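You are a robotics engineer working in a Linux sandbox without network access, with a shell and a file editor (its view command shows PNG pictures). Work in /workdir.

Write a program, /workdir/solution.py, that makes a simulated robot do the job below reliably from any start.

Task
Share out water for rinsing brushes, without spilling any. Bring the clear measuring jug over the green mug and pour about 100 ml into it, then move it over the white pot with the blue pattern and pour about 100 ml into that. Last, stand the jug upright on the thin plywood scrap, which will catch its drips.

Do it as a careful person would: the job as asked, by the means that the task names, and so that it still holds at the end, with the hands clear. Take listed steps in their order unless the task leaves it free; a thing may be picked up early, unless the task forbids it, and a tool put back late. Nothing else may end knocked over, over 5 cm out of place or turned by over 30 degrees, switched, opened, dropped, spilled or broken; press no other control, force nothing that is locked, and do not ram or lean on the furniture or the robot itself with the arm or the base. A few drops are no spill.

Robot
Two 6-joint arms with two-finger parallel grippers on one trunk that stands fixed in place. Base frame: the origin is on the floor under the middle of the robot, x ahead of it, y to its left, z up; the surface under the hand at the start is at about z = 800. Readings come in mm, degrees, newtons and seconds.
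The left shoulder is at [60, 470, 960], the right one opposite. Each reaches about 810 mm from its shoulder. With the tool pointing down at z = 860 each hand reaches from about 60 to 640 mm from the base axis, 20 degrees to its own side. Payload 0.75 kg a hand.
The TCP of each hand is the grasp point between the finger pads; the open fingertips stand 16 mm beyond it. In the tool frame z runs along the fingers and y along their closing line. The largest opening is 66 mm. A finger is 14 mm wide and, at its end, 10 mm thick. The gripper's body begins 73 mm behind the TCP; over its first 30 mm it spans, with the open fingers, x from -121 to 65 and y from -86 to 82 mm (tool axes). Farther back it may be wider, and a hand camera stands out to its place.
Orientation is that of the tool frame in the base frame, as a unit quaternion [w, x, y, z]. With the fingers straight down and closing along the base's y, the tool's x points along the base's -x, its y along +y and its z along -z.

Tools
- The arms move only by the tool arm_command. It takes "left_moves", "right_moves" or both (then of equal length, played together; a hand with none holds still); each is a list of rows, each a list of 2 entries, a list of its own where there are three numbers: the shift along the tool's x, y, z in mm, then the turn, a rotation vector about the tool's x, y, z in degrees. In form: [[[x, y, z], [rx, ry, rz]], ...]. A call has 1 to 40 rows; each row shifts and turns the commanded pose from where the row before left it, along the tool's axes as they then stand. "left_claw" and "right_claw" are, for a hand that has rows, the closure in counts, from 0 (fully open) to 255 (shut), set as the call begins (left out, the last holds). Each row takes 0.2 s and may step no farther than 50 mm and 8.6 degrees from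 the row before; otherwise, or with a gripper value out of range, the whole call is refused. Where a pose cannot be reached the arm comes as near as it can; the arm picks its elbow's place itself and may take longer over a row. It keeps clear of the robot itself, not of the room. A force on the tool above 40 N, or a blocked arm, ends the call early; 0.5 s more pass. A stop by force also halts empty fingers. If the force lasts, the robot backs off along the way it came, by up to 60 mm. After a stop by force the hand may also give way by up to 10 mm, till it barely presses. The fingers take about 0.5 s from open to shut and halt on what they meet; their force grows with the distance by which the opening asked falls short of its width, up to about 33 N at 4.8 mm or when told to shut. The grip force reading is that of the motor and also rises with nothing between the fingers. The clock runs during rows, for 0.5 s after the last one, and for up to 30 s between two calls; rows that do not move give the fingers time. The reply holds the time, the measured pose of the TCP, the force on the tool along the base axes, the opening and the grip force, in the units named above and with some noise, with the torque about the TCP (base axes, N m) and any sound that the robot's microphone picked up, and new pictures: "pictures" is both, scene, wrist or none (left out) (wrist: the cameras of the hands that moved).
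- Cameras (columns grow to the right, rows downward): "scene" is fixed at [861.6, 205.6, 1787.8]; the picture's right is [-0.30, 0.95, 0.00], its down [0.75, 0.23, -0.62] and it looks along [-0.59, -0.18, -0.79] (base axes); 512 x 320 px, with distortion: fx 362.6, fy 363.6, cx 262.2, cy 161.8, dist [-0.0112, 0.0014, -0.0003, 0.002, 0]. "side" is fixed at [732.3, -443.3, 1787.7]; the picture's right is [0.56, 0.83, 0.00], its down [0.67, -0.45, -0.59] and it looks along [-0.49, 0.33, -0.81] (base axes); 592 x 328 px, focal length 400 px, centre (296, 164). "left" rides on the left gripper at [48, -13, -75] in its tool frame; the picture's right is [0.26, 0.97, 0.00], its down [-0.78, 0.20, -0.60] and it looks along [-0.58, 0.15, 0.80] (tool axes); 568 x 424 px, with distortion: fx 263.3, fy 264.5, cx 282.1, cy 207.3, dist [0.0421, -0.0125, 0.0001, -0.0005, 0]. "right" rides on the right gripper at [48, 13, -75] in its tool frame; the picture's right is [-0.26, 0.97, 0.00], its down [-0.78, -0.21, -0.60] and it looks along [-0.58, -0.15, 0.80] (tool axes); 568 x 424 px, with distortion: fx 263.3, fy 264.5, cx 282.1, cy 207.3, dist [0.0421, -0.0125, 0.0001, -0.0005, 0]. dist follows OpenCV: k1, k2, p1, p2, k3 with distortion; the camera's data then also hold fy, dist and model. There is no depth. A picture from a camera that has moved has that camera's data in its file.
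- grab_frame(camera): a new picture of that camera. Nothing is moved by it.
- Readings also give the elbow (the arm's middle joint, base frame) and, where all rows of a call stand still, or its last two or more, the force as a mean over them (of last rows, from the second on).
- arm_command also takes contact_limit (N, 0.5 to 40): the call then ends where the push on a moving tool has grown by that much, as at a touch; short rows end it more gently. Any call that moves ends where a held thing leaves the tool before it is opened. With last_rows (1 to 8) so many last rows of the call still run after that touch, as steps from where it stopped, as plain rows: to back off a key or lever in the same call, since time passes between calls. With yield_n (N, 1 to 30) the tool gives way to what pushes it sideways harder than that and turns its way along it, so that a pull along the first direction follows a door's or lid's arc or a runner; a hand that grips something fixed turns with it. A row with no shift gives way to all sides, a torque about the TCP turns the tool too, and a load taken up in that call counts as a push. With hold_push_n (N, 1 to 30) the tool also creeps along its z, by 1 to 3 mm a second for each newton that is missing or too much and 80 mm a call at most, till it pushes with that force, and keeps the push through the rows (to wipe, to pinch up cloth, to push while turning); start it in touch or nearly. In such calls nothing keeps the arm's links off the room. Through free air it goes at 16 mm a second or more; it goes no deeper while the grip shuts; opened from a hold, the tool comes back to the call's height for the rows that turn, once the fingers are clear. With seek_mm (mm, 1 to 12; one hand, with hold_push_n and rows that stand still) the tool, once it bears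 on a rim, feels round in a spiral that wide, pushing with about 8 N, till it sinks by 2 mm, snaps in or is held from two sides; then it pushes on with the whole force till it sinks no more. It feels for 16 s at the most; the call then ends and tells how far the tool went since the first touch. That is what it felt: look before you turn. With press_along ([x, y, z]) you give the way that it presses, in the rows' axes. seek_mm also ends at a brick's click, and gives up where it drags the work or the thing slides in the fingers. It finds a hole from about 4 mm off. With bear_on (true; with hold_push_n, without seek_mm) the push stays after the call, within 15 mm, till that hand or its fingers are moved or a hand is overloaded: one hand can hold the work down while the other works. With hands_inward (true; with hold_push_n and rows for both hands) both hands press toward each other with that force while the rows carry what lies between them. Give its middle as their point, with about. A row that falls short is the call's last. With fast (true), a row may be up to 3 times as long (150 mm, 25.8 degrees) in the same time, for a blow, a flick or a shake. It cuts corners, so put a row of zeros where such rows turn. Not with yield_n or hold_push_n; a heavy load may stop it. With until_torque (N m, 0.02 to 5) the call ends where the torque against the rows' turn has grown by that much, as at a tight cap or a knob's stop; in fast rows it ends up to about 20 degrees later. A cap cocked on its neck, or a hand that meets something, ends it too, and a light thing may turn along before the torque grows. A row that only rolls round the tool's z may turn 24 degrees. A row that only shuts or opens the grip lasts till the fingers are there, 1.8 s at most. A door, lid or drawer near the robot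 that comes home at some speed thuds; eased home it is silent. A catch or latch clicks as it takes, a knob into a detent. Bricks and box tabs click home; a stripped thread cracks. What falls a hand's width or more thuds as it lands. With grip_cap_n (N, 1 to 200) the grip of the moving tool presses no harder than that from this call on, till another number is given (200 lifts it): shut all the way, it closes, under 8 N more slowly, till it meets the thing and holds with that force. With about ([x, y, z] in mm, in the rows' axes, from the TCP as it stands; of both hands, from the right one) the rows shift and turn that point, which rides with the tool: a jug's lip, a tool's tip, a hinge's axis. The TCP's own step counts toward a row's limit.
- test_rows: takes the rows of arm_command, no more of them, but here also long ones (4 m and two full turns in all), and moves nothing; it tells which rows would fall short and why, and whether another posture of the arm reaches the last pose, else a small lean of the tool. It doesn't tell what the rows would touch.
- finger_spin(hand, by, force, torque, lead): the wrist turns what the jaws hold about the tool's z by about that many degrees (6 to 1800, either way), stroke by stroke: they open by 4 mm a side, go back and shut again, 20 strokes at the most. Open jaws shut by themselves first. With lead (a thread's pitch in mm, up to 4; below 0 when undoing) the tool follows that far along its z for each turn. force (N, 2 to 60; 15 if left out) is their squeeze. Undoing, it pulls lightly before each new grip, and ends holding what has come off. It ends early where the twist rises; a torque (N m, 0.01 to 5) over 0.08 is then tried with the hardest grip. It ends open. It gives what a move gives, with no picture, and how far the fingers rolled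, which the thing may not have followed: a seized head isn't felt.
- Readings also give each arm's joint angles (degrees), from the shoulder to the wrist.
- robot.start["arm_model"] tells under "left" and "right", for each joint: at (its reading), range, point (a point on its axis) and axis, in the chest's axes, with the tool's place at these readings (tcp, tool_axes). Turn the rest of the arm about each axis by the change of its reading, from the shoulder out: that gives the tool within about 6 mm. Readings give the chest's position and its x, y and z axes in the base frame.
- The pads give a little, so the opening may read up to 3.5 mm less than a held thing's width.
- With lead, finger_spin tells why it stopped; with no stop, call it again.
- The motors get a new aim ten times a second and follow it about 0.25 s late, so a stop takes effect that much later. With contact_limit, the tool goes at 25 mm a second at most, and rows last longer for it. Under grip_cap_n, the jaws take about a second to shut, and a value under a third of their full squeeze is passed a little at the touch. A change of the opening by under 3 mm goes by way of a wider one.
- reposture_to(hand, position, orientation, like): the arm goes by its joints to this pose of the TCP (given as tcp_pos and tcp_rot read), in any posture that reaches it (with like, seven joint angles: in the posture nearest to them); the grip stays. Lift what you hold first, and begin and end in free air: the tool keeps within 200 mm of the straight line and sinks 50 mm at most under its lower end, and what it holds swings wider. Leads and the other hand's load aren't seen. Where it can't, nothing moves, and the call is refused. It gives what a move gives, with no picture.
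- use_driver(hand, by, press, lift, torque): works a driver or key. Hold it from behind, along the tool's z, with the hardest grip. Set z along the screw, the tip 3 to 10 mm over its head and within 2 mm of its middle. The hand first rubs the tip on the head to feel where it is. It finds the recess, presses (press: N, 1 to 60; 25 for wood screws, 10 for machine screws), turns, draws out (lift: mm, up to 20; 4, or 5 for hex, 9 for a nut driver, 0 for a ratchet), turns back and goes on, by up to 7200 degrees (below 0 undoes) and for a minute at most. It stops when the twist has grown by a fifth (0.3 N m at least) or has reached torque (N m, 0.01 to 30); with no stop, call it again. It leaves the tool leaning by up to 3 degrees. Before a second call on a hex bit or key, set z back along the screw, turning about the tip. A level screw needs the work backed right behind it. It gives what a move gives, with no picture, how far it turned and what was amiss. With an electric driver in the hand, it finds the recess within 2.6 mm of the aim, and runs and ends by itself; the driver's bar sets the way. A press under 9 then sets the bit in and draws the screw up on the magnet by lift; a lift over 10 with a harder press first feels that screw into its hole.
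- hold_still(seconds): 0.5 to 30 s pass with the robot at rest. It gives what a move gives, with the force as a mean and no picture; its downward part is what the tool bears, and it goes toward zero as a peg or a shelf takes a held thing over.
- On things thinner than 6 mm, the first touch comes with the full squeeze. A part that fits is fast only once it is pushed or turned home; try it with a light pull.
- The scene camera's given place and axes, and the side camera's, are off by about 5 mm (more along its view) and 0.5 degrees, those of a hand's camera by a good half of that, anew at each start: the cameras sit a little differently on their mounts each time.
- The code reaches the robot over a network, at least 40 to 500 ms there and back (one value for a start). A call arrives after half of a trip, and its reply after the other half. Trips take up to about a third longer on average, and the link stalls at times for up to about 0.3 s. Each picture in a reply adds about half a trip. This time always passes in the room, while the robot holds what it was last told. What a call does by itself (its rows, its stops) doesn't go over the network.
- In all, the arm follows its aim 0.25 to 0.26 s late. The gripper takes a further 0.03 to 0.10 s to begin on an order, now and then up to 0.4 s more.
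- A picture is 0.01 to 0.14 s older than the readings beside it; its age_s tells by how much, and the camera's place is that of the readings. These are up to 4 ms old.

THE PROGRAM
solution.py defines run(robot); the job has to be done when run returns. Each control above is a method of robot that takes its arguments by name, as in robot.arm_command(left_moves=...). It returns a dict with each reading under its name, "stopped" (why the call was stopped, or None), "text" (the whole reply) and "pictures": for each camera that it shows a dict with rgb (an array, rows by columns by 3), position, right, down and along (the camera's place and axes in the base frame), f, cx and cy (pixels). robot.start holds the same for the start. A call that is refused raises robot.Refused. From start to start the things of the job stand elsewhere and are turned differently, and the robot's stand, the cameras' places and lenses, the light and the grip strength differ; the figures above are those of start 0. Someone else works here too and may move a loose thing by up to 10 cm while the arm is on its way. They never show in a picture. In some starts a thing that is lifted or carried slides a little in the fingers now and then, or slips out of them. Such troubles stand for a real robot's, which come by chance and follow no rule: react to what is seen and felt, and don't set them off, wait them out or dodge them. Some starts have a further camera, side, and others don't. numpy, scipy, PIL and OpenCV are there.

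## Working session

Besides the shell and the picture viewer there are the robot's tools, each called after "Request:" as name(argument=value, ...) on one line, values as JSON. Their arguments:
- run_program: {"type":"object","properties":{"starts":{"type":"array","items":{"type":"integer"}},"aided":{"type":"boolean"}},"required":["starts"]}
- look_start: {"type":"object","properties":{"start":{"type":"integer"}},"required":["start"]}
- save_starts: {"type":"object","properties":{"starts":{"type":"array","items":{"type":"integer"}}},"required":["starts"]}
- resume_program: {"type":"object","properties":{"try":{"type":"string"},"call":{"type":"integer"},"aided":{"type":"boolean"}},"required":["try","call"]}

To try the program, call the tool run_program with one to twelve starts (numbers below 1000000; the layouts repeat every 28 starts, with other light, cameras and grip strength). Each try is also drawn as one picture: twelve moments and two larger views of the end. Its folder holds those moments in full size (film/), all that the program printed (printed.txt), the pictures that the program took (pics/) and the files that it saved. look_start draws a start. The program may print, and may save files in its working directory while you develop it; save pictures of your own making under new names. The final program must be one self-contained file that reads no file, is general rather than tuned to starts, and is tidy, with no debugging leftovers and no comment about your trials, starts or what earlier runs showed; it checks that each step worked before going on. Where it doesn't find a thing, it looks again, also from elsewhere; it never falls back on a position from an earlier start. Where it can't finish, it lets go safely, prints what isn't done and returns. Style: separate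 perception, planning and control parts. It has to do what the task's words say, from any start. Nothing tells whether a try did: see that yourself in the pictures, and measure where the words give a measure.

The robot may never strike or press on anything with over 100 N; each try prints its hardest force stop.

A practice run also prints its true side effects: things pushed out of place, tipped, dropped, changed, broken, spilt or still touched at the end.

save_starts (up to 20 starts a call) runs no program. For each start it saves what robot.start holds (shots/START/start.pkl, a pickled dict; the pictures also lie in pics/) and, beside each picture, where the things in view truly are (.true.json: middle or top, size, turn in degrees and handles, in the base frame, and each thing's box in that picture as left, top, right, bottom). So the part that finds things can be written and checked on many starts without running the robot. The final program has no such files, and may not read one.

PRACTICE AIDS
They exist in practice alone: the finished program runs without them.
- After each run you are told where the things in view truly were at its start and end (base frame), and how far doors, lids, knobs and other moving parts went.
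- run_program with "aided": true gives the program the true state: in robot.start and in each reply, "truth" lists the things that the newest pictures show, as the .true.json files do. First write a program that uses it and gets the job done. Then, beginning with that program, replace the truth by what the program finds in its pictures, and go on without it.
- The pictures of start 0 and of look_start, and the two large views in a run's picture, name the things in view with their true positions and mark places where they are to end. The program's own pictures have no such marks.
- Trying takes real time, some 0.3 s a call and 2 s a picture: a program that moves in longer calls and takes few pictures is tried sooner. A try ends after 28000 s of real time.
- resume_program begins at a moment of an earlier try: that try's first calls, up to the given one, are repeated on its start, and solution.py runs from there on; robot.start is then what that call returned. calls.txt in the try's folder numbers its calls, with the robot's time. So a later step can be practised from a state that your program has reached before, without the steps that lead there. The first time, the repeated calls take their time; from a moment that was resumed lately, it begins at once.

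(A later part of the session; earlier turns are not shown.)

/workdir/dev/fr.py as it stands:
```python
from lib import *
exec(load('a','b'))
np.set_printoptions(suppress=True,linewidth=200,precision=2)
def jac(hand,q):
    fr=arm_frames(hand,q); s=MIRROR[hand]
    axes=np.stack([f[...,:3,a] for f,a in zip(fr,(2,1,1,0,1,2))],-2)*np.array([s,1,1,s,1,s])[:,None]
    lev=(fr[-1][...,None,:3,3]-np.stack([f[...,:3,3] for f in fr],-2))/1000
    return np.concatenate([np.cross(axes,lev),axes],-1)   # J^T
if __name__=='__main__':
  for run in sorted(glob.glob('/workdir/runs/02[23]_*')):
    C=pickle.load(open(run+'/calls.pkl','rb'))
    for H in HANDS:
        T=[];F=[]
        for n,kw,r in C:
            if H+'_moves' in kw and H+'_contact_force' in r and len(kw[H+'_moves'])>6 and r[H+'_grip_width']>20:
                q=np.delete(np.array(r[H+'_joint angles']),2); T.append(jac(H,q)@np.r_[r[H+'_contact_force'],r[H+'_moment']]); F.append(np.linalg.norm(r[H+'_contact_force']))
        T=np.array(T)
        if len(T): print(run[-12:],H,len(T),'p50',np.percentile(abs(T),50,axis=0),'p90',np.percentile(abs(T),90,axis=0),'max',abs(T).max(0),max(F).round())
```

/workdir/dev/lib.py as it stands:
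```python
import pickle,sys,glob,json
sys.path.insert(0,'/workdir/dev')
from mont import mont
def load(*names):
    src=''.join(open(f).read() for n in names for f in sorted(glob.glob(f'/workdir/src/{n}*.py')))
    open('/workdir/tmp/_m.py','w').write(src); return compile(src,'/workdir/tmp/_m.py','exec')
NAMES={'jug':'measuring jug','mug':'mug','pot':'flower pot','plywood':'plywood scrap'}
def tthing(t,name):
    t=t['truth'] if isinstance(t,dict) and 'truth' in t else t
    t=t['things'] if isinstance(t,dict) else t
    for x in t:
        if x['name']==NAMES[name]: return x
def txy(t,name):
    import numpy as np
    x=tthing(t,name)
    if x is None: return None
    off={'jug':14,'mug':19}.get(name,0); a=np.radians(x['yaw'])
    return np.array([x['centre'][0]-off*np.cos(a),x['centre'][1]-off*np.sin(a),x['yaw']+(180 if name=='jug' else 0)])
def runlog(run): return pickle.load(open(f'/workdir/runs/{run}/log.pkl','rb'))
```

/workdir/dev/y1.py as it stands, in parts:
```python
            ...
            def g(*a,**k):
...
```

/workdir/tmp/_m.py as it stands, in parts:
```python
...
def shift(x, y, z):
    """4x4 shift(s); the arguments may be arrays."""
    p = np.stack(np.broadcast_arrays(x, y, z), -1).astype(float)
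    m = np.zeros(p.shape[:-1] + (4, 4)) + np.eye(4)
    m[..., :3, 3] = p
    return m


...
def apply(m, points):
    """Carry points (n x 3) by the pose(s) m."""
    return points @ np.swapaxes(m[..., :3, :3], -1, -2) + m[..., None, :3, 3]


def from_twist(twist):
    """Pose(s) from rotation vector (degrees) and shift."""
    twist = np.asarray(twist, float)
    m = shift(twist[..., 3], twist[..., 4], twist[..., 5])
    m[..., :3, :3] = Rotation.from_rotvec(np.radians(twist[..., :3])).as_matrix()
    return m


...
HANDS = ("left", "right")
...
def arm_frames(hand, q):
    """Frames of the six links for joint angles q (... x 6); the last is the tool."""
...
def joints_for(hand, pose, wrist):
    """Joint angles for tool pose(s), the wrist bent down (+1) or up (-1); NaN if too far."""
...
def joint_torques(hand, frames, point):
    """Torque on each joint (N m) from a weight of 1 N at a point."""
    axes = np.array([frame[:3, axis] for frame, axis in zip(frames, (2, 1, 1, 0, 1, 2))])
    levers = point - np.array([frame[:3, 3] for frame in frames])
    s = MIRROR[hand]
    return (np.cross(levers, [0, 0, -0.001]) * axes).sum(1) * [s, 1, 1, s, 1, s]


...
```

```bash
cd /workdir/dev; cat > fr5.py <<'E'
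from fr import *
np.set_printoptions(precision=1)
C=pickle.load(open('/workdir/runs/023_start64/calls.pkl','rb')); H='left'
P=None
for i,(n,kw,r) in enumerate(C[:53]):
    if n=='reposture_to' and kw['hand']==H:
        w,x,y,z=kw['orientation']; P=shift(*kw['position']); P[:3,:3]=Rotation.from_quat([x,y,z,w]).as_matrix()
    if H+'_moves' in kw:
        for k,row in enumerate(kw[H+'_moves']):
            P=P@from_twist(np.r_[row[1],row[0]])
            if i in(47,48,50,52): print(i,k+1,joints_for(H,P,-1),P[:3,3])
        if i>=47: print(r['text'][:1500]); 
E
python fr5.py | cut -c1-400 | head -150; sed -n 44,54p /workdir/runs/023_start64/calls.txt
```

```text
47 1 [ 67.6  48.7  75.1  40.  -25.2 -33.6] [ 377.8 -156.7  899.2]
47 2 [ 67.6  48.5  75.1  39.9 -25.3 -34. ] [ 378.  -157.3  903.1]
47 3 [ 67.6  48.2  75.   39.8 -25.4 -34.3] [ 378.2 -157.8  907. ]
47 4 [ 67.6  47.9  75.   39.7 -25.4 -34.7] [ 378.4 -158.3  910.9]
47 5 [ 67.6  47.9  75.   39.7 -25.4 -34.7] [ 378.4 -158.3  910.9]
47 6 [ 67.6  47.9  75.   39.7 -25.4 -34.7] [ 378.4 -158.3  910.9]
t: 142.1
left_tcp_pos: [375.8, -154.4, 884.5]
left_tcp_rot: [0.553, 0.356, 0.709, -0.255]
left_contact_force: [-4.1, 9.9, -0.5]
left_mean force: [-4.68, 10.04, -0.75]
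left_moment: [-0.06, -0.1, 0.03]
left_grip_width: 9.7
left_grip_force: 22.2
left_joint angles: [67.6, 49.6, 0.0, 75.6, 39.8, -24.8, -34.8]
left_elbow: [160.8, 222.1, 1109.1]
right_tcp_pos: [259.6, -470.6, 1203.1]
right_tcp_rot: [0.175, 0.004, 0.984, 0.001]
right_contact_force: [2.1, 1.2, 0.2]
right_mean force: [1.83, -0.36, 1.33]
right_moment: [0.04, -0.04, 0.03]
right_grip_width: 65.8
right_grip_force: 0.1
right_joint angles: [-0.2, -35.9, 0.0, 95.3, 0.1, 100.4, 0.3]
right_elbow: [-66.0, -469.4, 1237.3]
left joints allow a turn about the tool's z of: [140.0, -210.0]
chest position: [-0.1, 0.0, 960.0]
chest axes: [[1.0, 0.0, 0.0], [0.0, 1.0, 0.0], [0.0, 0.0, 1.0]]
48 1 [ 67.6  47.2  74.9  40.1 -25.3 -35.4] [ 378.6 -158.7  919. ]
48 2 [ 67.6  45.9  74.9  40.8 -25.1 -36.7] [ 379.  -159.1  935.3]
48 3 [ 67.7  45.2  74.8  42.  -24.8 -38.7] [ 379.1 -159.   942.3]
48 4 [ 67.7  44.6  74.7  43.6 -24.4 -41.4] [ 379.2 -158.8  947.7]
48 5 [ 67.8  44.   74.6  45.2 -24.  -44. ] [ 379.2 -158.5  953.2]
48 6 [ 67.8  43.2  74.6  46.8 -23.5 -45.9] [ 379.2 -158.   960.1]
48 7 [ 67.8  42.4  74.6  48.3 -23.  -47.6] [ 379.1 -157.4  967.4]
48 8 [ 67.8  41.6  74.5  49.9 -22.4 -49.3] [ 378.9 -156.8  974.8]
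48 9 [ 67.8  40.9  74.4  51.8 -21.9 -51.4] [ 379.  -156.2  982.2]
48 10 [ 67.8  40.1  74.3  53.7 -21.4 -53.4] [ 378.9 -155.5  989.5]
48 11 [ 67.8  39.4  74.1  55.8 -20.8 -55.6] [ 378.8 -154.9  996.9]
48 12 [ 67.8  38.6  73.9  58.1 -20.4 -58.1] [ 378.8 -154.3 1004.3]
48 13 [ 67.8  37.9  73.6  60.4 -19.9 -60.5] [ 378.6 -153.7 1011.6]
48 14 [ 67.8  37.3  73.3  62.9 -19.5 -63.1] [ 378.6 -153.  1018.5]
48 15 [ 67.8  36.7  73.   65.4 -19.1 -65.8] [ 378.5 -152.5 1025.1]
48 16 [ 67.8  36.1  72.7  67.9 -18.7 -68.4] [ 378.3 -151.9 1031.7]
48 17 [ 67.8  35.6  72.4  70.4 -18.5 -71.1] [ 378.3 -151.4 1037.7]
48 18 [ 67.8  35.2  72.   72.9 -18.3 -73.7] [ 378.3 -150.9 1043.4]
48 19 [ 67.8  34.7  71.7  75.4 -18.  -76.3] [ 378.1 -150.4 1049.1]
48 20 [ 67.8  34.3  71.3  78.  -17.8 -79. ] [ 378.  -149.9 1054.6]
48 21 [ 67.8  33.9  70.9  80.5 -17.7 -81.6] [ 378.  -149.4 1059.7]
48 22 [ 67.8  33.5  70.5  83.  -17.6 -84.3] [ 377.9 -149.  1064.8]
48 23 [ 67.8  33.3  70.2  84.9 -17.6 -86.2] [ 377.8 -148.7 1068.7]
48 24 [ 67.8  33.1  70.   86.2 -17.5 -87.6] [ 377.6 -148.5 1071.2]
48 25 [ 67.8  33.   69.9  86.8 -17.5 -88.2] [ 377.6 -148.4 1072.5]
48 26 [ 67.8  33.   69.9  86.8 -17.5 -88.2] [ 377.6 -148.4 1072.5]
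48 27 [ 67.8  33.   69.9  86.8 -17.5 -88.2] [ 377.6 -148.4 1072.5]
t: 144.8
left_tcp_pos: [375.0, -151.2, 882.0]
left_tcp_rot: [0.539, 0.384, 0.717, -0.218]
left_contact_force: [1.8, -4.1, 0.6]
left_moment: [-0.02, 0.39, -0.18]
left_grip_width: 9.8
left_grip_force: 22.1
left_joint angles: [67.8, 48.7, 0.0, 75.1, 51.2, -21.6, -49.4]
left_elbow: [161.0, 227.4, 1114.1]
right_tcp_pos: [259.9, -470.6, 1203.2]
right_tcp_rot: [0.176, 0.005, 0.984, 0.001]
right_contact_force: [1.8, -1.4, 7.0]
right_moment: [0.04, 0.35, 0.05]
right_grip_width: 65.8
right_grip_force: 0.0
right_joint angles: [-0.2, -35.9, 0.0, 95.3, 0.0, 100.3, 0.3]
right_elbow: [-67.7, -467.8, 1242.0]
left joints allow a turn about the tool's z of: [120.0, -220.0]
chest position: [-0.1, 0.0, 960.0]
chest axes: [[1.0, 0.0, 0.0], [0.0, 1.0, 0.0], [0.0, 0.0, 1.0]]
stops so far: 1, the hardest at 40 N
stopped in row 11 (left hand): the force on the tool passed its limit at 40 N (the readings are from after the stop); the commanded pose is now the measured one
50 1 [ 67.7  44.7  75.3  49.1 -22.5 -49.2] [ 378.  -154.3  931.9]
50 2 [ 67.6  44.2  76.2  46.5 -23.3 -46.3] [ 378.2 -152.4  935.7]
50 3 [ 67.5  43.5  77.5  42.5 -24.5 -41.9] [ 377.9 -149.8  940.6]
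50 4 [ 67.3  42.1  78.8  39.8 -25.2 -38.9] [ 376.9 -147.3  951.3]
50 5 [ 67.3  39.8  78.7  44.1 -22.9 -43.6] [ 376.  -146.1  970. ]
50 6 [ 67.1  37.8  79.1  48.2 -22.1 -47.7] [ 378.5 -141.   985.2]
50 7 [ 66.3  36.5  81.3  50.9 -24.8 -49.3] [ 391.6 -124.   987.4]
50 8 [ 65.5  35.3  83.4  53.6 -27.  -50.8] [ 403.  -107.4  987.9]
50 9 [ 64.8  34.2  85.2  56.4 -29.4 -52.3] [414.  -90.5 988.3]
50 10 [ 64.1  33.3  86.8  59.3 -31.8 -53.8] [424.6 -73.7 988.6]
50 11 [ 63.5  32.7  87.9  62.3 -34.2 -55.4] [434.2 -58.1 988.5]
50 12 [ 63.1  31.9  88.3  66.2 -36.5 -57.9] [442.7 -44.  992.8]
50 13 [ 62.8  30.8  87.5  71.1 -38.6 -61.7] [ 450.8  -32.9 1005.6]
50 14 [ 62.7  30.2  86.2  75.9 -41.1 -65.6] [ 457.4  -23.2 1016.7]
50 15 [ 62.9  30.1  84.4  80.5 -43.9 -69.4] [ 462.1  -15.8 1026.1]
50 16 [ 63.3  31.3  81.9  85.  -47.1 -73.1] [ 465.2  -12.6 1024.9]
50 17 [ 63.7  32.7  79.6  88.  -49.7 -75.7] [ 467.2  -11.3 1022.2]
50 18 [ 63.9  33.1  78.   89.9 -51.5 -77.4] [ 468.6   -9.5 1026.9]
50 19 [ 64.   33.3  77.1  90.8 -52.4 -78.2] [ 469.2   -8.6 1029.3]
50 20 [ 64.   33.3  77.1  90.8 -52.4 -78.2] [ 469.2   -8.6 1029.3]
50 21 [ 64.   33.3  77.1  90.8 -52.4 -78.2] [ 469.2   -8.6 1029.3]
t: 149.8
left_tcp_pos: [372.5, -144.5, 884.1]
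left_tcp_rot: [0.544, 0.376, 0.713, -0.235]
left_contact_force: [-0.7, 4.0, 1.5]
left_moment: [0.06, 0.52, -0.18]
left_grip_width: 10.0
left_grip_force: 22.0
left_joint angles: [67.5, 47.4, 0.0, 78.4, 42.3, -23.3, -39.4]
left_elbow: [157.6, 226.1, 1119.2]
right_tcp_pos: [259.9, -470.5, 1202.7]
right_tcp_rot: [0.176, 0.004, 0.984, 0.001]
right_contact_force: [1.7, -0.6, 3.9]
right_moment: [0.03, 0.28, 0.04]
right_grip_width: 65.8
right_grip_force: 0.0
right_joint angles: [-0.2, -35.9, 0.0, 95.4, 0.0, 100.3, 0.3]
right_elbow: [-67.7, -467.8, 1242.0]
left joints allow a turn about the tool's z of: [130.0, -210.0]
chest position: [-0.1, 0.0, 960.0]
chest axes: [[1.0, 0.0, -0.0001], [0.0, 1.0, 0.0], [0.0001, 0.0, 1.0]]
stops so far: 2, the hardest at 40 N
stopped in row 6 (left hand): the force on the tool passed its limit at 40 N (the readings are from after the stop); the commanded pose is now the measured one
52 1 [ 67.5  44.4  78.7  40.2 -24.6 -39.2] [ 373.8 -148.1  923.4]
52 2 [ 67.6  43.9  79.6  37.3 -26.2 -36.2] [ 372.4 -147.2  928.2]
52 3 [ 67.1  42.8  80.7  34.1 -26.6 -33.3] [ 373.5 -144.5  937.6]
52 4 [ 66.3  41.8  82.2  28.  -25.3 -28.4] [ 372.1 -141.4  937.4]
52 5 [ 65.3  40.1  84.2  22.  -24.6 -23.5] [ 372.8 -135.3  942.9]
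52 6 [ 64.2  38.4  86.1  16.  -24.1 -18.7] [ 373.8 -128.2  948.7]
52 7 [ 63.1  36.7  88.1  10.  -23.8 -13.8] [ 374.9 -120.6  954.6]
52 8 [ 62.   34.9  90.    4.  -23.7  -8.9] [ 375.9 -112.6  960.7]
52 9 [ 60.9  33.2  91.8  -2.  -23.6  -3.9] [ 376.7 -104.3  966.8]
52 10 [ 59.7  31.4  93.6  -8.  -23.8   1. ] [377.3 -96.  973.3]
52 11 [ 58.6  29.6  95.3 -14.  -24.2   5.9] [377.5 -87.8 980.2]
52 12 [ 57.4  27.9  96.8 -20.1 -24.8  10.8] [377.1 -79.7 987.2]
52 13 [ 56.3  26.3  98.2 -26.1 -25.2  15.7] [376.5 -71.5 993.4]
52 14 [ 55.1  24.6  99.5 -32.1 -25.8  20.5] [375.5 -63.7 999.5]
52 15 [ 54.   23.1 100.6 -38.1 -26.6  25.4] [ 373.9  -56.2 1005.5]
52 16 [ 52.9  21.6 101.5 -44.1 -27.5  30.2] [ 371.9  -49.3 1011.6]
52 17 [ 51.9  20.3 102.1 -50.1 -28.7  35. ] [ 369.3  -43.1 1017.6]
52 18 [ 50.8  19.2 102.5 -56.1 -30.2  39.8] [ 366.1  -37.8 1023.5]
52 19 [ 49.9  18.2 102.4 -62.1 -32.   44.5] [ 362.1  -33.9 1029.6]
52 20 [ 49.   17.7 101.2 -68.1 -34.4  49.1] [ 358.6  -33.3 1040.2]
52 21 [ 48.3  17.6  99.9 -74.  -37.3  53.6] [ 352.5  -33.2 1045.5]
52 22 [ 47.9  19.9  98.  -79.1 -40.4  57.3] [ 347.7  -37.7 1031.1]
52 23 [ 47.7  20.9  95.7 -83.3 -43.5  60.3] [ 341.4  -42.1 1034. ]
52 24 [ 47.7  22.2  93.  -86.9 -46.7  62.9] [ 335.   -47.5 1036.3]
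52 25 [ 47.9  23.8  90.  -90.  -49.9  65. ] [ 328.   -53.9 1038. ]
52 26 [ 48.1  25.   87.5 -92.  -52.4  66.5] [ 322.4  -58.9 1039.1]
52 27 [ 48.3  26.   85.8 -93.3 -54.   67.5] [ 318.6  -62.2 1039.7]
52 28 [ 48.4  26.4  85.  -94.  -54.9  67.9] [ 316.7  -63.8 1040. ]
52 29 [ 48.4  26.4  85.  -94.  -54.9  67.9] [ 316.7  -63.8 1040. ]
52 30 [ 48.4  26.4  85.  -94.  -54.9  67.9] [ 316.7  -63.8 1040. ]
44 136.1 s arm_command
45 138.5 s arm_command
46 140.3 s arm_command
47 142.1 s arm_command
48 144.8 s arm_command
49 145.6 s reposture_to
50 149.8 s arm_command
51 150.7 s reposture_to
52 160.0 s arm_command
53 166.2 s arm_command
54 167.1 s arm_command
```

```bash
cd /workdir/dev; cat > fr6.py <<'E'
from fr import *
np.set_printoptions(precision=1)
out=[]
for run in sorted(glob.glob('/workdir/runs/01[4-9]_*')+glob.glob('/workdir/runs/02[0123]_*')):
  try: C=pickle.load(open(run+'/calls.pkl','rb'))
  except: continue
  for H in HANDS:
    P=None; last=None
    for i,(n,kw,r) in enumerate(C):
        if n=='reposture_to' and kw['hand']==H and 'refused' not in r:
            w,x,y,z=kw['orientation']; P=shift(*kw['position']); P[:3,:3]=Rotation.from_quat([x,y,z,w]).as_matrix()
        if H+'_joint angles' not in r: continue
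        q=np.delete(np.array(r[H+'_joint angles']),2)
        if H+'_moves' in kw and P is not None:
            for k,row in enumerate(kw[H+'_moves']): P=P@from_twist(np.r_[row[1],row[0]])
            qc=joints_for(H,P,np.sign(q[4]))
            if 1<r[H+'_grip_width']<15 and len(kw[H+'_moves'])>6 and (last[1]-q[1]>1.5 or r['stopped']):
                def d(q):
                    fr=arm_frames(H,q); return np.array([joint_torques(H,fr,p)[1]*1000 for p in (fr[2][:3,3],fr[4][:3,3],fr[5][:3,3])])
                out.append((d(last)@[.3,.4,.3],run[-11:],i,H,last,d(last),'->',q,d(q),'lag',(q-qc)[1:3],r[H+'_contact_force'],(r['stopped'] or '')[:15]))
        last=q
out.sort(key=lambda o:-o[0])
for o in out[:30]: print(round(o[0]),*o[1:])
E
python fr6.py
```

```text
532 019_start11 57 right [75.  48.8 46.8  1.  10.1 -2.1] [265.2 563.8 756.2] -> [ 71.6  48.6  52.5  61.6  17.2 -65.4] [264.7 559.1 741. ] lag [ 37.9 -58.4] [-6.1, -18.1, -0.2] stopped in row 
500 /022_start3 175 left [ 69.4  51.7  72.1  55.7 -26.8 -50.5] [272.6 521.9 698.4] -> [ 69.7  39.9  67.   91.5 -23.  -92.5] [238.5 525.5 700.9] lag [3.9 0.8] [1.4, -4.6, -10.8] 
495 023_start64 48 left [ 67.6  49.6  75.6  39.8 -24.8 -34.8] [267.3 512.5 697.8] -> [ 67.8  48.7  75.1  51.2 -21.6 -49.4] [265.  514.3 694.3] lag [15.7  5.2] [1.8, -4.1, 0.6] stopped in row 
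493 023_start64 50 left [ 67.9  48.7  75.1  51.6 -21.7 -50.4] [265.  514.3 694.1] -> [ 67.5  47.4  78.4  42.3 -23.3 -39.4] [261.4 504.8 687.8] lag [14.1  1.3] [-0.7, 4.0, 1.5] stopped in row 
492 /022_start3 178 left [ 69.7  39.9  67.   91.5 -23.  -92.5] [238.5 525.5 700.9] -> [ 36.6  -1.  129.4   0.  -20.8  -7.7] [ 54.8 289.9 480.3] lag [ 2.5 -0.2] [12.9, -10.8, -7.0] 
487 023_start64 52 left [ 67.5  47.4  78.4  42.3 -23.3 -39.5] [261.4 504.8 687.8] -> [ 48.3  27.4  86.1 -94.6 -54.4  69.1] [191.3 466.4 567.9] lag [1.  1.1] [-13.3, 13.8, -3.9] 
481 023_start60 144 left [ 70.6  62.5  47.9 -67.8  91.8 115.1] [293.8 575.  542.8] -> [ 70.4  52.   41.9 -69.5  96.5 101.9] [273.3 572.6 545.4] lag [ 4.1 -0.1] [1.3, -4.9, -9.6] 
481 022_start12 64 right [ 58.2  40.7  64.5 -98.   52.6  42.8] [241.1 530.6 653.5] -> [ 55.7  38.2  71.  -98.7  48.5  58. ] [232.7 516.  648.5] lag [ 4.  -0.2] [11.5, 19.1, -8.7] 
480 /022_start4 142 left [ 70.1  61.5  49.3 -67.7  90.6 115.6] [292.3 572.7 543.8] -> [ 69.8  49.7  45.1 -69.1  94.8 102.7] [267.6 566.6 544. ] lag [3.1 1.3] [0.7, -0.7, -10.0] 
474 023_start60 148 left [ 70.4  51.9  41.9 -69.5  96.5 101.9] [273.1 572.4 545.3] -> [23.5 28.9 53.3 -9.4 11.3 17.4] [197.5 494.7 694.1] lag [3.6 0.2] [28.3, -17.0, 6.8] 
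474 023_start65 81 left [ 79.4  38.5  64.9  99.5 -49.1 -90.5] [233.7 525.5 647. ] -> [ 62.4   6.6 114.3  15.7 -14.  -19.2] [ 94.1 351.5 541.7] lag [2.6 0.1] [4.6, -12.3, -6.5] 
472 023_start65 55 left [ 79.6  39.1  70.2  90.7 -48.1 -79.9] [235.8 518.9 644.2] -> [ 70.9  26.1  93.2  58.4 -33.2  -0.8] [185.9 447.5 621.3] lag [ 3.7 -0.1] [5.7, -20.8, -10.5] 
470 022_start12 66 right [ 55.6  38.1  71.1 -98.7  48.5  58. ] [232.3 515.6 648.1] -> [  43.6   26.2   89.8 -114.3   24.2  124.1] [186.3 455.9 634.5] lag [ 0.9 -0.1] [1.1, 3.4, 3.2] 
470 019_start49 76 right [ 81.   43.7  53.4 -85.9  79.   16.9] [250.6 548.3 584.4] -> [ 67.2  14.9 108.8 -94.   47.2 127.3] [135.1 384.7 503.3] lag [ 0.6 -0.2] [-1.0, 1.9, 4.1] 
467 023_start64 133 left [  51.6   48.4   78.2   97.9   50.1 -124.8] [264.2 505.  620.5] -> [  51.9   34.8   75.2   83.3   48.4 -104.5] [220.5 502.4 621.1] lag [3.9 1.4] [-0.9, -0.6, -15.6] 
465 023_start60 149 left [23.5 28.9 53.3 -9.4 11.3 17.4] [197.5 494.7 694.1] -> [  -8.5   23.6   98.1   82.2   94.8 -119.2] [175.1 430.3 401.9] lag [ 0.6 -0. ] [4.0, 0.0, 3.3] 
463 /022_start7 150 left [ 74.1  51.4  72.1  95.7 -67.2 -60.4] [271.9 522.1 576.5] -> [ 74.   38.7  68.2 102.2 -69.2 -75.8] [234.4 521.4 577.9] lag [3.5 0.3] [1.6, -4.5, -10.8] 
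463 021_start13 105 right [ 54.6  37.9  68.8  92.3  59.2 -41.5] [231.6 519.  618.9] -> [ 57.4  35.1  76.1  93.3  53.8 -56.3] [221.6 501.3 614.7] lag [ 4.  -0.6] [14.4, 19.6, -8.1] 
461 023_start65 46 left [ 76.4  43.9  88.9  28.4 -30.5 -23.9] [251.3 471.4 658.3] -> [ 76.7  29.5  85.2  62.4 -18.1 -62.5] [199.9 472.5 657.1] lag [4.  0.6] [-0.1, -1.3, -13.3] 
458 /022_start4 61 right [ 55.6  34.6  73.9 -84.  -48.1 133.9] [219.7 504.2 635.7] -> [ 58.9  33.   79.8 -81.6 -42.4 118.2] [213.7 490.3 633.9] lag [ 3.8 -0.3] [13.7, 19.3, -8.4] 
458 023_start63 142 left [ 74.2  50.1  73.7 -84.5  69.2 120.1] [268.6 517.9 566.9] -> [ 74.1  37.2  70.4 -78.5  70.9 105.4] [229.2 515.1 566.1] lag [3.5 1. ] [2.5, -4.7, -10.5] 
457 023_start60 68 right [ 55.7  34.8  75.5 -81.4 -48.8 129.1] [220.5 501.8 633.1] -> [ 58.7  32.7  81.2 -79.8 -43.5 114.1] [212.6 486.8 629.2] lag [3.6 0.1] [12.7, 18.7, -7.8] 
453 023_start64 137 left [  51.9   34.7   75.2   83.3   48.4 -104.5] [220.1 502.2 621. ] -> [   7.3   -2.4  136.4   75.5   80.1 -139. ] [ 47.4 263.2 253.7] lag [0.7 0. ] [3.9, -0.2, 0.2] 
452 /022_start7 153 left [ 74.   38.7  68.2 102.2 -69.2 -75.8] [234.4 521.4 577.9] -> [ 33.8   5.8 120.3  11.2 -20.2  -6.7] [ 90.  332.4 523.8] lag [ 2.5 -0. ] [11.5, -9.9, -7.8] 
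451 021_start13 107 right [ 57.4  35.1  76.2  93.3  53.8 -56.3] [221.6 501.1 614.4] -> [  67.9   23.1   97.4  113.4   32.8 -128.4] [172.9 431.4 597.9] lag [ 0.8 -0. ] [2.4, 1.8, 2.6] 
450 /022_start4 63 right [ 58.9  32.9  79.9 -81.6 -42.3 118.2] [213.3 489.9 633.7] -> [ 70.9  24.2  95.1 -53.6 -21.   40.4] [177.7 439.3 622.8] lag [0.9 0. ] [1.9, -1.7, 2.1] 
447 023_start60 70 right [ 58.7  32.7  81.3 -79.7 -43.5 114.1] [212.6 486.6 629. ] -> [ 70.6  24.7  95.1 -53.7 -22.3  39.7] [179.9 440.2 622.9] lag [ 1.  -0.2] [0.2, -1.9, 0.3] 
446 023_start71 155 left [ 61.4  41.1  94.3 -27.6 -34.4  17.9] [242.4 453.1 640.1] -> [ 62.   25.9  90.8 -54.6 -18.8  44.9] [185.  453.  638.8] lag [3.4 1. ] [0.8, 0.7, -12.4] 
446 018_start21 49 right [ 81.6  40.   62.  -80.3  86.5  35.1] [238.8 532.2 537.2] -> [ 74.   14.6 108.2 -85.4  59.8 125.8] [133.7 385.9 462.8] lag [0.7 0.5] [-0.6, 2.4, 0.0] 
445 023_start61 108 right [  65.2   34.9   75.    85.9  -62.9 -132.2] [220.9 502.9 592.9] -> [  62.7   32.1   81.8   86.1  -58.4 -117.5] [210.2 484.5 584.9] lag [ 3.6 -0. ] [9.5, 21.4, -7.8] 
```

```bash
cd /workdir/dev; cat > fr7.py <<'E'
from fr import *
import re
np.set_printoptions(precision=1)
out=[]
for run in sorted(glob.glob('/workdir/runs/01[89]_*')+glob.glob('/workdir/runs/02[0-9]_*')):
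  try: C=pickle.load(open(run+'/calls.pkl','rb')); S=pickle.load(open(run+'/shots.pkl','rb'))
  except: continue
  vols=[(s['call'],s['volume']) for s in S if s['kind']=='level' and s.get('volume')]
  for H in HANDS:
    P=None; last=None
    grips=[(s['call'],s['after']['anchor']['jug']) for s in S if 'after' in s and s['after']['holder']==H]
    if not grips: continue
    for i,(n,kw,r) in enumerate(C):
        if n=='reposture_to' and kw['hand']==H and 'refused' not in r:
            w,x,y,z=kw['orientation']; P=shift(*kw['position']); P[:3,:3]=Rotation.from_quat([x,y,z,w]).as_matrix()
        if H+'_joint angles' not in r: continue
        q=np.delete(np.array(r[H+'_joint angles']),2)
        if H+'_moves' in kw and P is not None:
            Q=[joints_for(H,P,np.sign(q[4]))]
            for k,row in enumerate(kw[H+'_moves']): P=P@from_twist(np.r_[row[1],row[0]]); Q.append(joints_for(H,P,np.sign(q[4])))
            Q=np.array(Q)
            if 1<r[H+'_grip_width']<15 and len(kw[H+'_moves'])>6 and np.isfinite(Q).all():
                G=min(grips,key=lambda g:abs(g[0]-i-3))[1]; V=[v for c,v in vols if c<i][-1]; W=1.4+V/102
                def d(q):
                    fr=arm_frames(H,q); return np.array([joint_torques(H,fr,p)[1] for p in (fr[2][:3,3],fr[4][:3,3],fr[5][:3,3],apply(fr[5]@G,np.array([[0,0,40.]]))[0])])
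                up=np.flatnonzero(np.diff(Q[:,1])<-.25)
                if r['stopped']: up=up[:3]
                if len(up):
                    T=np.array([d(Q[k]+[0,2,.5,0,0,0]) for k in up]); tau=T@[9.56,8.4,3.9,W]; k=tau.argmax()
                    out.append((tau[k].round(2),(T[k,3]*W).round(2),run[-11:],i,H,Q[up[k]],T[k]*1000,round(V),'lag',(q-Q[-1])[1].round(1),(r['stopped'] or '')[:15]))
        last=q
out.sort(key=lambda o:-o[0])
for o in out[:30]: print(*o)
print(); out.sort(key=lambda o:-o[1])
for o in out[:12]: print(*o)
E
python fr7.py
```

```text
Traceback (most recent call last):
  File "/workdir/dev/fr7.py", line 23, in <module>
    G=min(grips,key=lambda g:abs(g[0]-i-3))[1]; V=[v for c,v in vols if c<i][-1]; W=1.4+V/102
                                                  ~~~~~~~~~~~~~~~~~~~~~~~~~~^^^^
IndexError: list index out of range
```

```bash
cd /workdir/dev; sed -i 's/V=\[v for c,v in vols if c<i\]\[-1\]/V=([300]+[v for c,v in vols if c<i])[-1]/' fr7.py; python fr7.py
```

```text
13.53 3.27 019_start11 56 right [ 75.6  47.5  44.7 -24.1  11.1  21.9] [267.1 566.1 758.6 752.5] 300 lag 3.2 
13.4 3.31 019_start11 57 right [ 73.6  44.6  47.8  34.6  11.4 -38.8] [259.1 558.  750.4 763.3] 300 lag 37.9 stopped in row 
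12.54 2.94 023_start64 48 left [ 67.6  47.9  75.   39.7 -25.4 -34.7] [268.2 512.8 698.1 671.6] 304 lag 15.7 stopped in row 
12.47 2.92 023_start64 50 left [ 67.8  45.8  74.5  50.7 -21.8 -50.9] [262.6 514.6 695.9 667. ] 304 lag 14.1 stopped in row 
12.27 2.9 023_start64 52 left [ 67.5  44.4  78.7  40.2 -24.6 -39.2] [258.5 502.7 687.5 661.6] 304 lag 1.0 
12.24 2.87 022_start12 64 right [ 58.5  39.7  63.6 -99.   53.3  43.2] [244.4 533.  654.7 657.7] 302 lag 4.0 
12.24 3.04 023_start64 133 left [  51.6   46.7   77.6   98.5   50.4 -124.9] [265.  505.3 621.  693.3] 304 lag 3.9 
12.05 3.05 023_start64 106 left [  50.7   42.4   79.8  100.9   54.9 -137.7] [252.8 499.3 611.5 695.8] 304 lag 1.1 
11.86 2.9 022_start12 66 right [ 55.5  34.2  71.2 -99.4  48.3  58.9] [225.7 511.1 645.1 663.9] 302 lag 0.9 
11.81 1.81 022_start17 110 right [ 68.3  50.3  61.7 -84.1 -24.8  68.9] [274.  547.  715.6 755.8] 101 lag 0.9 
11.78 2.52 023_start65 77 left [ 79.6  39.2  67.8  93.3 -48.3 -84.4] [242.6 525.5 648.  575. ] 304 lag 3.8 
11.76 2.72 021_start13 105 right [ 54.6  36.9  68.1  93.   59.3 -41.6] [235.  521.1 621.  620.2] 304 lag 4.0 
11.74 2.79 023_start65 46 left [ 76.3  42.3  88.3  27.8 -30.9 -24. ] [252.5 471.7 658.9 636.7] 304 lag 4.0 
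11.73 2.42 019_start49 76 right [ 81.1  42.3  53.7 -87.   79.1  17.2] [252.6 549.3 585.1 557. ] 300 lag 0.6 
11.71 3.05 023_start64 137 left [  51.7   30.9   73.8   83.8   49.  -105.6] [213.1 499.9 620.4 696.1] 304 lag 0.7 
11.66 2.51 023_start65 55 left [ 79.8  37.8  70.   89.4 -48.7 -81.1] [238.  519.4 643.7 571.9] 304 lag 3.7 
11.65 2.81 023_start60 68 right [ 55.5  33.6  75.  -80.7 -49.  128.8] [223.6 503.5 634.6 638.8] 306 lag 3.6 
11.53 2.65 /022_start4 61 right [ 55.4  33.7  73.1 -83.3 -48.4 133.9] [223.6 506.8 637.7 639. ] 280 lag 3.8 
11.45 2.85 023_start64 93 left [  48.6   41.6   88.7  100.3   54.  -131.3] [250.4 470.5 576.3 650.6] 304 lag 3.9 
11.39 1.65 /022_start3 175 left [ 69.3  50.6  71.3  55.8 -27.1 -50.9] [274.8 522.3 698.  659.9] 112 lag 3.9 
11.34 2.75 021_start13 107 right [ 57.5  31.1  76.7  94.1  53.7 -57.4] [213.9 495.4 610.3 627. ] 304 lag 0.8 
11.31 2.84 023_start60 70 right [ 58.8  29.1  81.1 -79.5 -43.5 113.7] [206.3 483.2 626.6 644.1] 306 lag 1.0 
11.27 2.54 023_start61 108 right [  65.4   34.1   74.    85.   -63.5 -131.8] [225.4 506.1 595.1 599.2] 290 lag 3.6 
11.24 2.32 018_start21 49 right [ 81.6  39.1  61.3 -81.3  86.6  35. ] [242.5 534.9 539.9 534.4] 300 lag 0.7 
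11.24 1.51 023_start60 144 left [ 70.6  58.9  48.  -68.5  91.7 115.7] [291.3 574.2 544.2 636.9] 99 lag 4.1 
11.21 2.38 019_start62 67 right [ 82.4  37.6  66.9 -92.5  82.   39.6] [237.6 524.4 553.5 547.6] 300 lag 0.5 
11.18 2.67 /022_start4 63 right [ 58.9  29.2  80.1 -80.9 -42.5 117.4] [206.7 485.3 630.  645.1] 280 lag 0.9 
11.14 1.92 023_start65 81 left [ 79.2  37.3  63.6 100.  -49.7 -93.1] [236.3 528.1 647.9 573.5] 198 lag 2.6 
11.12 1.42 /022_start4 142 left [ 70.   58.2  49.4 -68.2  90.6 115.9] [290.1 571.9 544.7 638.5] 84 lag 3.1 
11.12 1.5 023_start60 148 left [ 72.8  52.3  40.7 -79.7  99.6 102.5] [278.7 577.3 540.6 632. ] 99 lag 3.6 

13.4 3.31 019_start11 57 right [ 73.6  44.6  47.8  34.6  11.4 -38.8] [259.1 558.  750.4 763.3] 300 lag 37.9 stopped in row 
13.53 3.27 019_start11 56 right [ 75.6  47.5  44.7 -24.1  11.1  21.9] [267.1 566.1 758.6 752.5] 300 lag 3.2 
12.05 3.05 023_start64 106 left [  50.7   42.4   79.8  100.9   54.9 -137.7] [252.8 499.3 611.5 695.8] 304 lag 1.1 
11.71 3.05 023_start64 137 left [  51.7   30.9   73.8   83.8   49.  -105.6] [213.1 499.9 620.4 696.1] 304 lag 0.7 
12.24 3.04 023_start64 133 left [  51.6   46.7   77.6   98.5   50.4 -124.9] [265.  505.3 621.  693.3] 304 lag 3.9 
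12.54 2.94 023_start64 48 left [ 67.6  47.9  75.   39.7 -25.4 -34.7] [268.2 512.8 698.1 671.6] 304 lag 15.7 stopped in row 
11.1 2.94 022_start12 53 right [  43.6   25.2   88.8 -114.8   24.9  124.4] [190.4 458.9 636.8 673.7] 302 lag 1.1 
12.47 2.92 023_start64 50 left [ 67.8  45.8  74.5  50.7 -21.8 -50.9] [262.6 514.6 695.9 667. ] 304 lag 14.1 stopped in row 
10.53 2.91 021_start13 93 right [ 70.3  16.4  77.5  69.5  31.4 -77.9] [151.7 449.8 615.2 662.9] 304 lag 1.0 
12.27 2.9 023_start64 52 left [ 67.5  44.4  78.7  40.2 -24.6 -39.2] [258.5 502.7 687.5 661.6] 304 lag 1.0 
11.86 2.9 022_start12 66 right [ 55.5  34.2  71.2 -99.4  48.3  58.9] [225.7 511.1 645.1 663.9] 302 lag 0.9 
10.81 2.9 023_start60 53 right [ 70.4  23.6  93.9 -55.6 -22.7  40.9] [183.6 443.4 624.8 657.9] 306 lag 0.9 
```

```bash
cd /workdir/dev; python - <<'E'
import pickle,glob,numpy as np,cv2
for run in sorted(glob.glob('/workdir/runs/02[123]_*')):
    C=pickle.load(open(run+'/calls.pkl','rb'))
    print(run[-11:],[(H[0],round(max([r.get(H+'_grip_force',0) for n,k,r in C])),round(max([r[H+'_grip_width'] for n,k,r in C if 8<r.get(H+'_grip_width',0)<16] or [0]),1)) for H in('left','right')])
C=pickle.load(open('/workdir/runs/023_start64/calls.pkl','rb'))
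ims=[]
for c in (139,147,153,158,169,173):
    im=C[c][2]['pictures']['right']['rgb'][...,::-1].copy(); cv2.putText(im,str(c),(5,20),0,.7,(0,255,0),2); ims.append(im)
cv2.imwrite('/workdir/tmp/a.png',np.vstack([np.hstack(ims[:3]),np.hstack(ims[3:])]))
E
```

```text
021_start12 [('l', 0, 0), ('r', 0, 0)]
021_start13 [('l', 0, 0), ('r', 34, 9.7)]
021_start17 [('l', 0, 0), ('r', 0, 0)]
/021_start3 [('l', 0, 0), ('r', 0, 0)]
/021_start4 [('l', 0, 0), ('r', 0, 0)]
/021_start7 [('l', 0, 0), ('r', 0, 0)]
022_start12 [('l', 0, 0), ('r', 34, 9.8)]
022_start17 [('l', 0, 0), ('r', 34, 9.8)]
/022_start3 [('l', 33, 9.5), ('r', 34, 9.6)]
/022_start4 [('l', 33, 9.6), ('r', 34, 9.8)]
/022_start7 [('l', 30, 9.3), ('r', 31, 9.8)]
023_start56 [('l', 0, 0), ('r', 34, 9.7)]
023_start60 [('l', 30, 9.5), ('r', 31, 9.9)]
023_start61 [('l', 0, 0), ('r', 34, 9.8)]
023_start63 [('l', 34, 9.5), ('r', 34, 9.7)]
023_start64 [('l', 23, 12.6), ('r', 23, 9.9)]
023_start65 [('l', 34, 9.8), ('r', 34, 9.4)]
023_start66 [('l', 0, 0), ('r', 34, 9.5)]
023_start71 [('l', 34, 9.4), ('r', 34, 9.7)]
```

View /workdir/tmp/a.png

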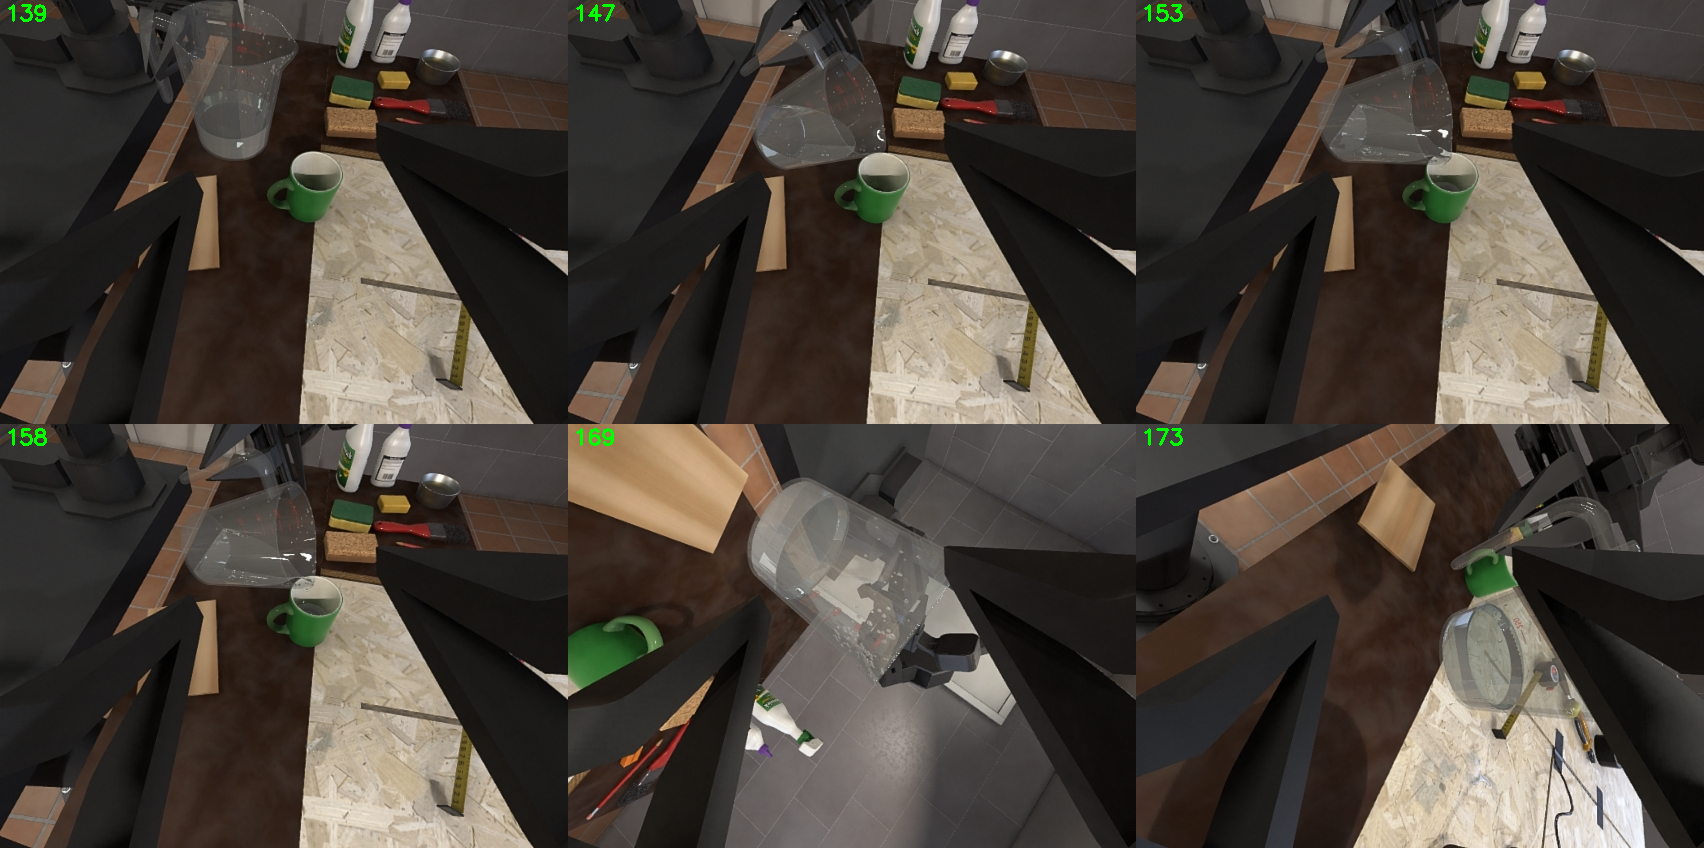

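```bash
cd /workdir; printf 'def run(robot):\n    robot.hold_still(seconds=1.0)\n' > solution.py
```

```text
(no output)
```

Request:
resume_program(try="023_start64", call=141, aided=true)

```text
start 64: the program ran to its end; ended at 373 s after 1 calls; force stops 2, the hardest at 40 N; side effects: jug is still touched; picture: runs/024_start64/film.png
truly, at the start (base frame, mm): measuring jug middle [444.0, -99.0, 872.0], turned -141.0 degrees; mug middle [496.0, 207.0, 847.0], turned -153.0 degrees; flower pot middle [464.0, -382.0, 863.0], turned -158.0 degrees; plywood scrap middle [310.0, 145.0, 803.0], turned -75.0 degrees
truly, at the end (base frame, mm): measuring jug middle [373.0, 248.0, 989.0], turned 167.0 degrees; mug middle [496.0, 207.0, 847.0], turned -153.0 degrees; flower pot middle [464.0, -382.0, 863.0], turned -158.0 degrees; plywood scrap middle [310.0, 145.0, 803.0], turned -75.0 degrees; sanding block middle [588.0, 435.0, 815.0], turned -172.0 degrees; measuring tape hook middle [720.0, -9.0, 817.0], slid to 50.0 (shut 0.0, open 50.0); measuring tape middle [745.0, 49.0, 817.0], slid to 50.0 (shut 0.0, open 50.0); measuring tape middle [763.0, 96.0, 817.0], slid to 50.0 (shut 0.0, open 50.0)
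truly, parts that move: measuring tape slides from 0 (shut) to 50 (open) mm: 44 at the start, 44 to 50 on the way, 50 at the end; measuring tape hook slides from 0 (shut) to 50 (open) mm: 50 at the start, 50 to 50 on the way, 50 at the end
```

Request:
resume_program(try="023_start64", call=160, aided=true)

```text
start 64: the program ran to its end; ended at 408 s after 1 calls; force stops 0; side effects: jug tipped; jug is still touched; picture: runs/025_start64/film.png
truly, at the start (base frame, mm): measuring jug middle [444.0, -99.0, 872.0], turned -141.0 degrees; mug middle [496.0, 207.0, 847.0], turned -153.0 degrees; flower pot middle [464.0, -382.0, 863.0], turned -158.0 degrees; plywood scrap middle [310.0, 145.0, 803.0], turned -75.0 degrees
truly, at the end (base frame, mm): measuring jug middle [405.0, 239.0, 969.0], turned 156.0 degrees; mug middle [496.0, 207.0, 847.0], turned -153.0 degrees; flower pot middle [464.0, -382.0, 863.0], turned -158.0 degrees; plywood scrap middle [310.0, 145.0, 803.0], turned -75.0 degrees; sanding block middle [588.0, 435.0, 815.0], turned -172.0 degrees; measuring tape hook middle [720.0, -9.0, 817.0], slid to 50.0 (shut 0.0, open 50.0); measuring tape middle [745.0, 49.0, 817.0], slid to 50.0 (shut 0.0, open 50.0); sponge middle [588.0, 540.0, 816.0]; measuring tape middle [763.0, 96.0, 817.0], slid to 50.0 (shut 0.0, open 50.0)
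truly, parts that move: measuring tape hook slides from 0 (shut) to 50 (open) mm: 50 at the start, 50 to 50 on the way, 50 at the end; measuring tape slides from 0 (shut) to 50 (open) mm: 50 at the start, 50 to 50 on the way, 50 at the end
```

Request:
resume_program(try="023_start64", call=218, aided=true)

```text
start 64: the program ran to its end; ended at 563 s after 1 calls; force stops 0; side effects: jug is still touched; jug does not stay where it was left; picture: runs/026_start64/film.png
truly, at the start (base frame, mm): measuring jug middle [444.0, -99.0, 872.0], turned -141.0 degrees; mug middle [496.0, 207.0, 847.0], turned -153.0 degrees; flower pot middle [464.0, -382.0, 863.0], turned -158.0 degrees; plywood scrap middle [310.0, 145.0, 803.0], turned -75.0 degrees
truly, at the end (base frame, mm): measuring jug middle [519.0, -238.0, 1020.0], turned 84.0 degrees; mug middle [496.0, 207.0, 847.0], turned -153.0 degrees; flower pot middle [464.0, -382.0, 863.0], turned -158.0 degrees; plywood scrap middle [310.0, 145.0, 803.0], turned -75.0 degrees; measuring tape hook middle [720.0, -9.0, 817.0], slid to 50.0 (shut 0.0, open 50.0); measuring tape middle [745.0, 49.0, 817.0], slid to 50.0 (shut 0.0, open 50.0); measuring tape middle [763.0, 96.0, 817.0], slid to 50.0 (shut 0.0, open 50.0); measuring tape middle [781.0, 142.0, 817.0], slid to 50.0 (shut 0.0, open 50.0); twisted wire middle [900.0, -195.0, 840.0]
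truly, parts that move: measuring tape hook slides from 0 (shut) to 50 (open) mm: 50 at the start, 50 to 50 on the way, 50 at the end; measuring tape slides from 0 (shut) to 50 (open) mm: 50 at the start, 50 to 50 on the way, 50 at the end
```

Request:
resume_program(try="023_start64", call=223, aided=true)

```text
start 64: the program ran to its end; ended at 578 s after 1 calls; force stops 0; side effects: jug tipped; jug is still touched; picture: runs/027_start64/film.png
truly, at the start (base frame, mm): measuring jug middle [444.0, -99.0, 872.0], turned -141.0 degrees; mug middle [496.0, 207.0, 847.0], turned -153.0 degrees; flower pot middle [464.0, -382.0, 863.0], turned -158.0 degrees; plywood scrap middle [310.0, 145.0, 803.0], turned -75.0 degrees
truly, at the end (base frame, mm): measuring jug middle [508.0, -262.0, 988.0], turned 80.0 degrees; mug middle [496.0, 207.0, 847.0], turned -153.0 degrees; flower pot middle [464.0, -382.0, 863.0], turned -158.0 degrees; plywood scrap middle [310.0, 145.0, 803.0], turned -75.0 degrees; measuring tape hook middle [720.0, -9.0, 817.0], slid to 50.0 (shut 0.0, open 50.0); measuring tape middle [745.0, 49.0, 817.0], slid to 50.0 (shut 0.0, open 50.0); measuring tape middle [763.0, 96.0, 817.0], slid to 50.0 (shut 0.0, open 50.0); measuring tape middle [781.0, 142.0, 817.0], slid to 50.0 (shut 0.0, open 50.0)
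truly, parts that move: measuring tape hook slides from 0 (shut) to 50 (open) mm: 50 at the start, 50 to 50 on the way, 50 at the end; measuring tape slides from 0 (shut) to 50 (open) mm: 50 at the start, 50 to 50 on the way, 50 at the end
```

Request:
resume_program(try="023_start64", call=233, aided=true)

```text
start 64: the program ran to its end; ended at 597 s after 1 calls; force stops 0; side effects: jug tipped; jug is still touched; picture: runs/028_start64/film.png
truly, at the start (base frame, mm): measuring jug middle [444.0, -99.0, 872.0], turned -141.0 degrees; mug middle [496.0, 207.0, 847.0], turned -153.0 degrees; flower pot middle [464.0, -382.0, 863.0], turned -158.0 degrees; plywood scrap middle [310.0, 145.0, 803.0], turned -75.0 degrees
truly, at the end (base frame, mm): measuring jug middle [505.0, -271.0, 1010.0], turned 82.0 degrees; mug middle [496.0, 207.0, 847.0], turned -153.0 degrees; flower pot middle [464.0, -382.0, 863.0], turned -158.0 degrees; plywood scrap middle [310.0, 145.0, 803.0], turned -75.0 degrees; measuring tape hook middle [720.0, -9.0, 817.0], slid to 50.0 (shut 0.0, open 50.0); measuring tape middle [745.0, 49.0, 817.0], slid to 50.0 (shut 0.0, open 50.0); measuring tape middle [763.0, 96.0, 817.0], slid to 50.0 (shut 0.0, open 50.0); measuring tape middle [781.0, 142.0, 817.0], slid to 50.0 (shut 0.0, open 50.0)
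truly, parts that move: measuring tape hook slides from 0 (shut) to 50 (open) mm: 50 at the start, 50 to 50 on the way, 50 at the end; measuring tape slides from 0 (shut) to 50 (open) mm: 50 at the start, 50 to 50 on the way, 50 at the end
```

Request:
resume_program(try="023_start64", call=238, aided=true)

```text
start 64: the program ran to its end; ended at 614 s after 1 calls; force stops 0; side effects: jug is still touched; picture: runs/029_start64/film.png
truly, at the start (base frame, mm): measuring jug middle [444.0, -99.0, 872.0], turned -141.0 degrees; mug middle [496.0, 207.0, 847.0], turned -153.0 degrees; flower pot middle [464.0, -382.0, 863.0], turned -158.0 degrees; plywood scrap middle [310.0, 145.0, 803.0], turned -75.0 degrees
truly, at the end (base frame, mm): measuring jug middle [512.0, -237.0, 1017.0], turned 81.0 degrees; mug middle [496.0, 207.0, 847.0], turned -153.0 degrees; flower pot middle [464.0, -382.0, 863.0], turned -158.0 degrees; plywood scrap middle [310.0, 145.0, 803.0], turned -75.0 degrees; measuring tape hook middle [720.0, -9.0, 817.0], slid to 50.0 (shut 0.0, open 50.0); measuring tape middle [745.0, 49.0, 817.0], slid to 50.0 (shut 0.0, open 50.0); measuring tape middle [763.0, 96.0, 817.0], slid to 50.0 (shut 0.0, open 50.0); measuring tape middle [781.0, 142.0, 817.0], slid to 50.0 (shut 0.0, open 50.0); twisted wire middle [900.0, -195.0, 840.0]
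truly, parts that move: measuring tape hook slides from 0 (shut) to 50 (open) mm: 50 at the start, 50 to 50 on the way, 50 at the end; measuring tape slides from 0 (shut) to 50 (open) mm: 50 at the start, 50 to 50 on the way, 50 at the end
```

Request:
resume_program(try="023_start64", call=273, aided=true)

```text
start 64: the program ran to its end; ended at 726 s after 1 calls; force stops 0; side effects: none; picture: runs/030_start64/film.png
truly, at the start (base frame, mm): measuring jug middle [444.0, -99.0, 872.0], turned -141.0 degrees; mug middle [496.0, 207.0, 847.0], turned -153.0 degrees; flower pot middle [464.0, -382.0, 863.0], turned -158.0 degrees; plywood scrap middle [310.0, 145.0, 803.0], turned -75.0 degrees
truly, at the end (base frame, mm): measuring jug middle [293.0, 161.0, 878.0], turned -166.0 degrees; mug middle [496.0, 207.0, 847.0], turned -153.0 degrees; flower pot middle [464.0, -382.0, 863.0], turned -158.0 degrees; plywood scrap middle [310.0, 145.0, 803.0], turned -75.0 degrees
truly, parts that move: measuring tape hook slides from 0 (shut) to 50 (open) mm: 50 at the start, 50 to 50 on the way, 50 at the end; measuring tape slides from 0 (shut) to 50 (open) mm: 50 at the start, 50 to 50 on the way, 50 at the end
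```

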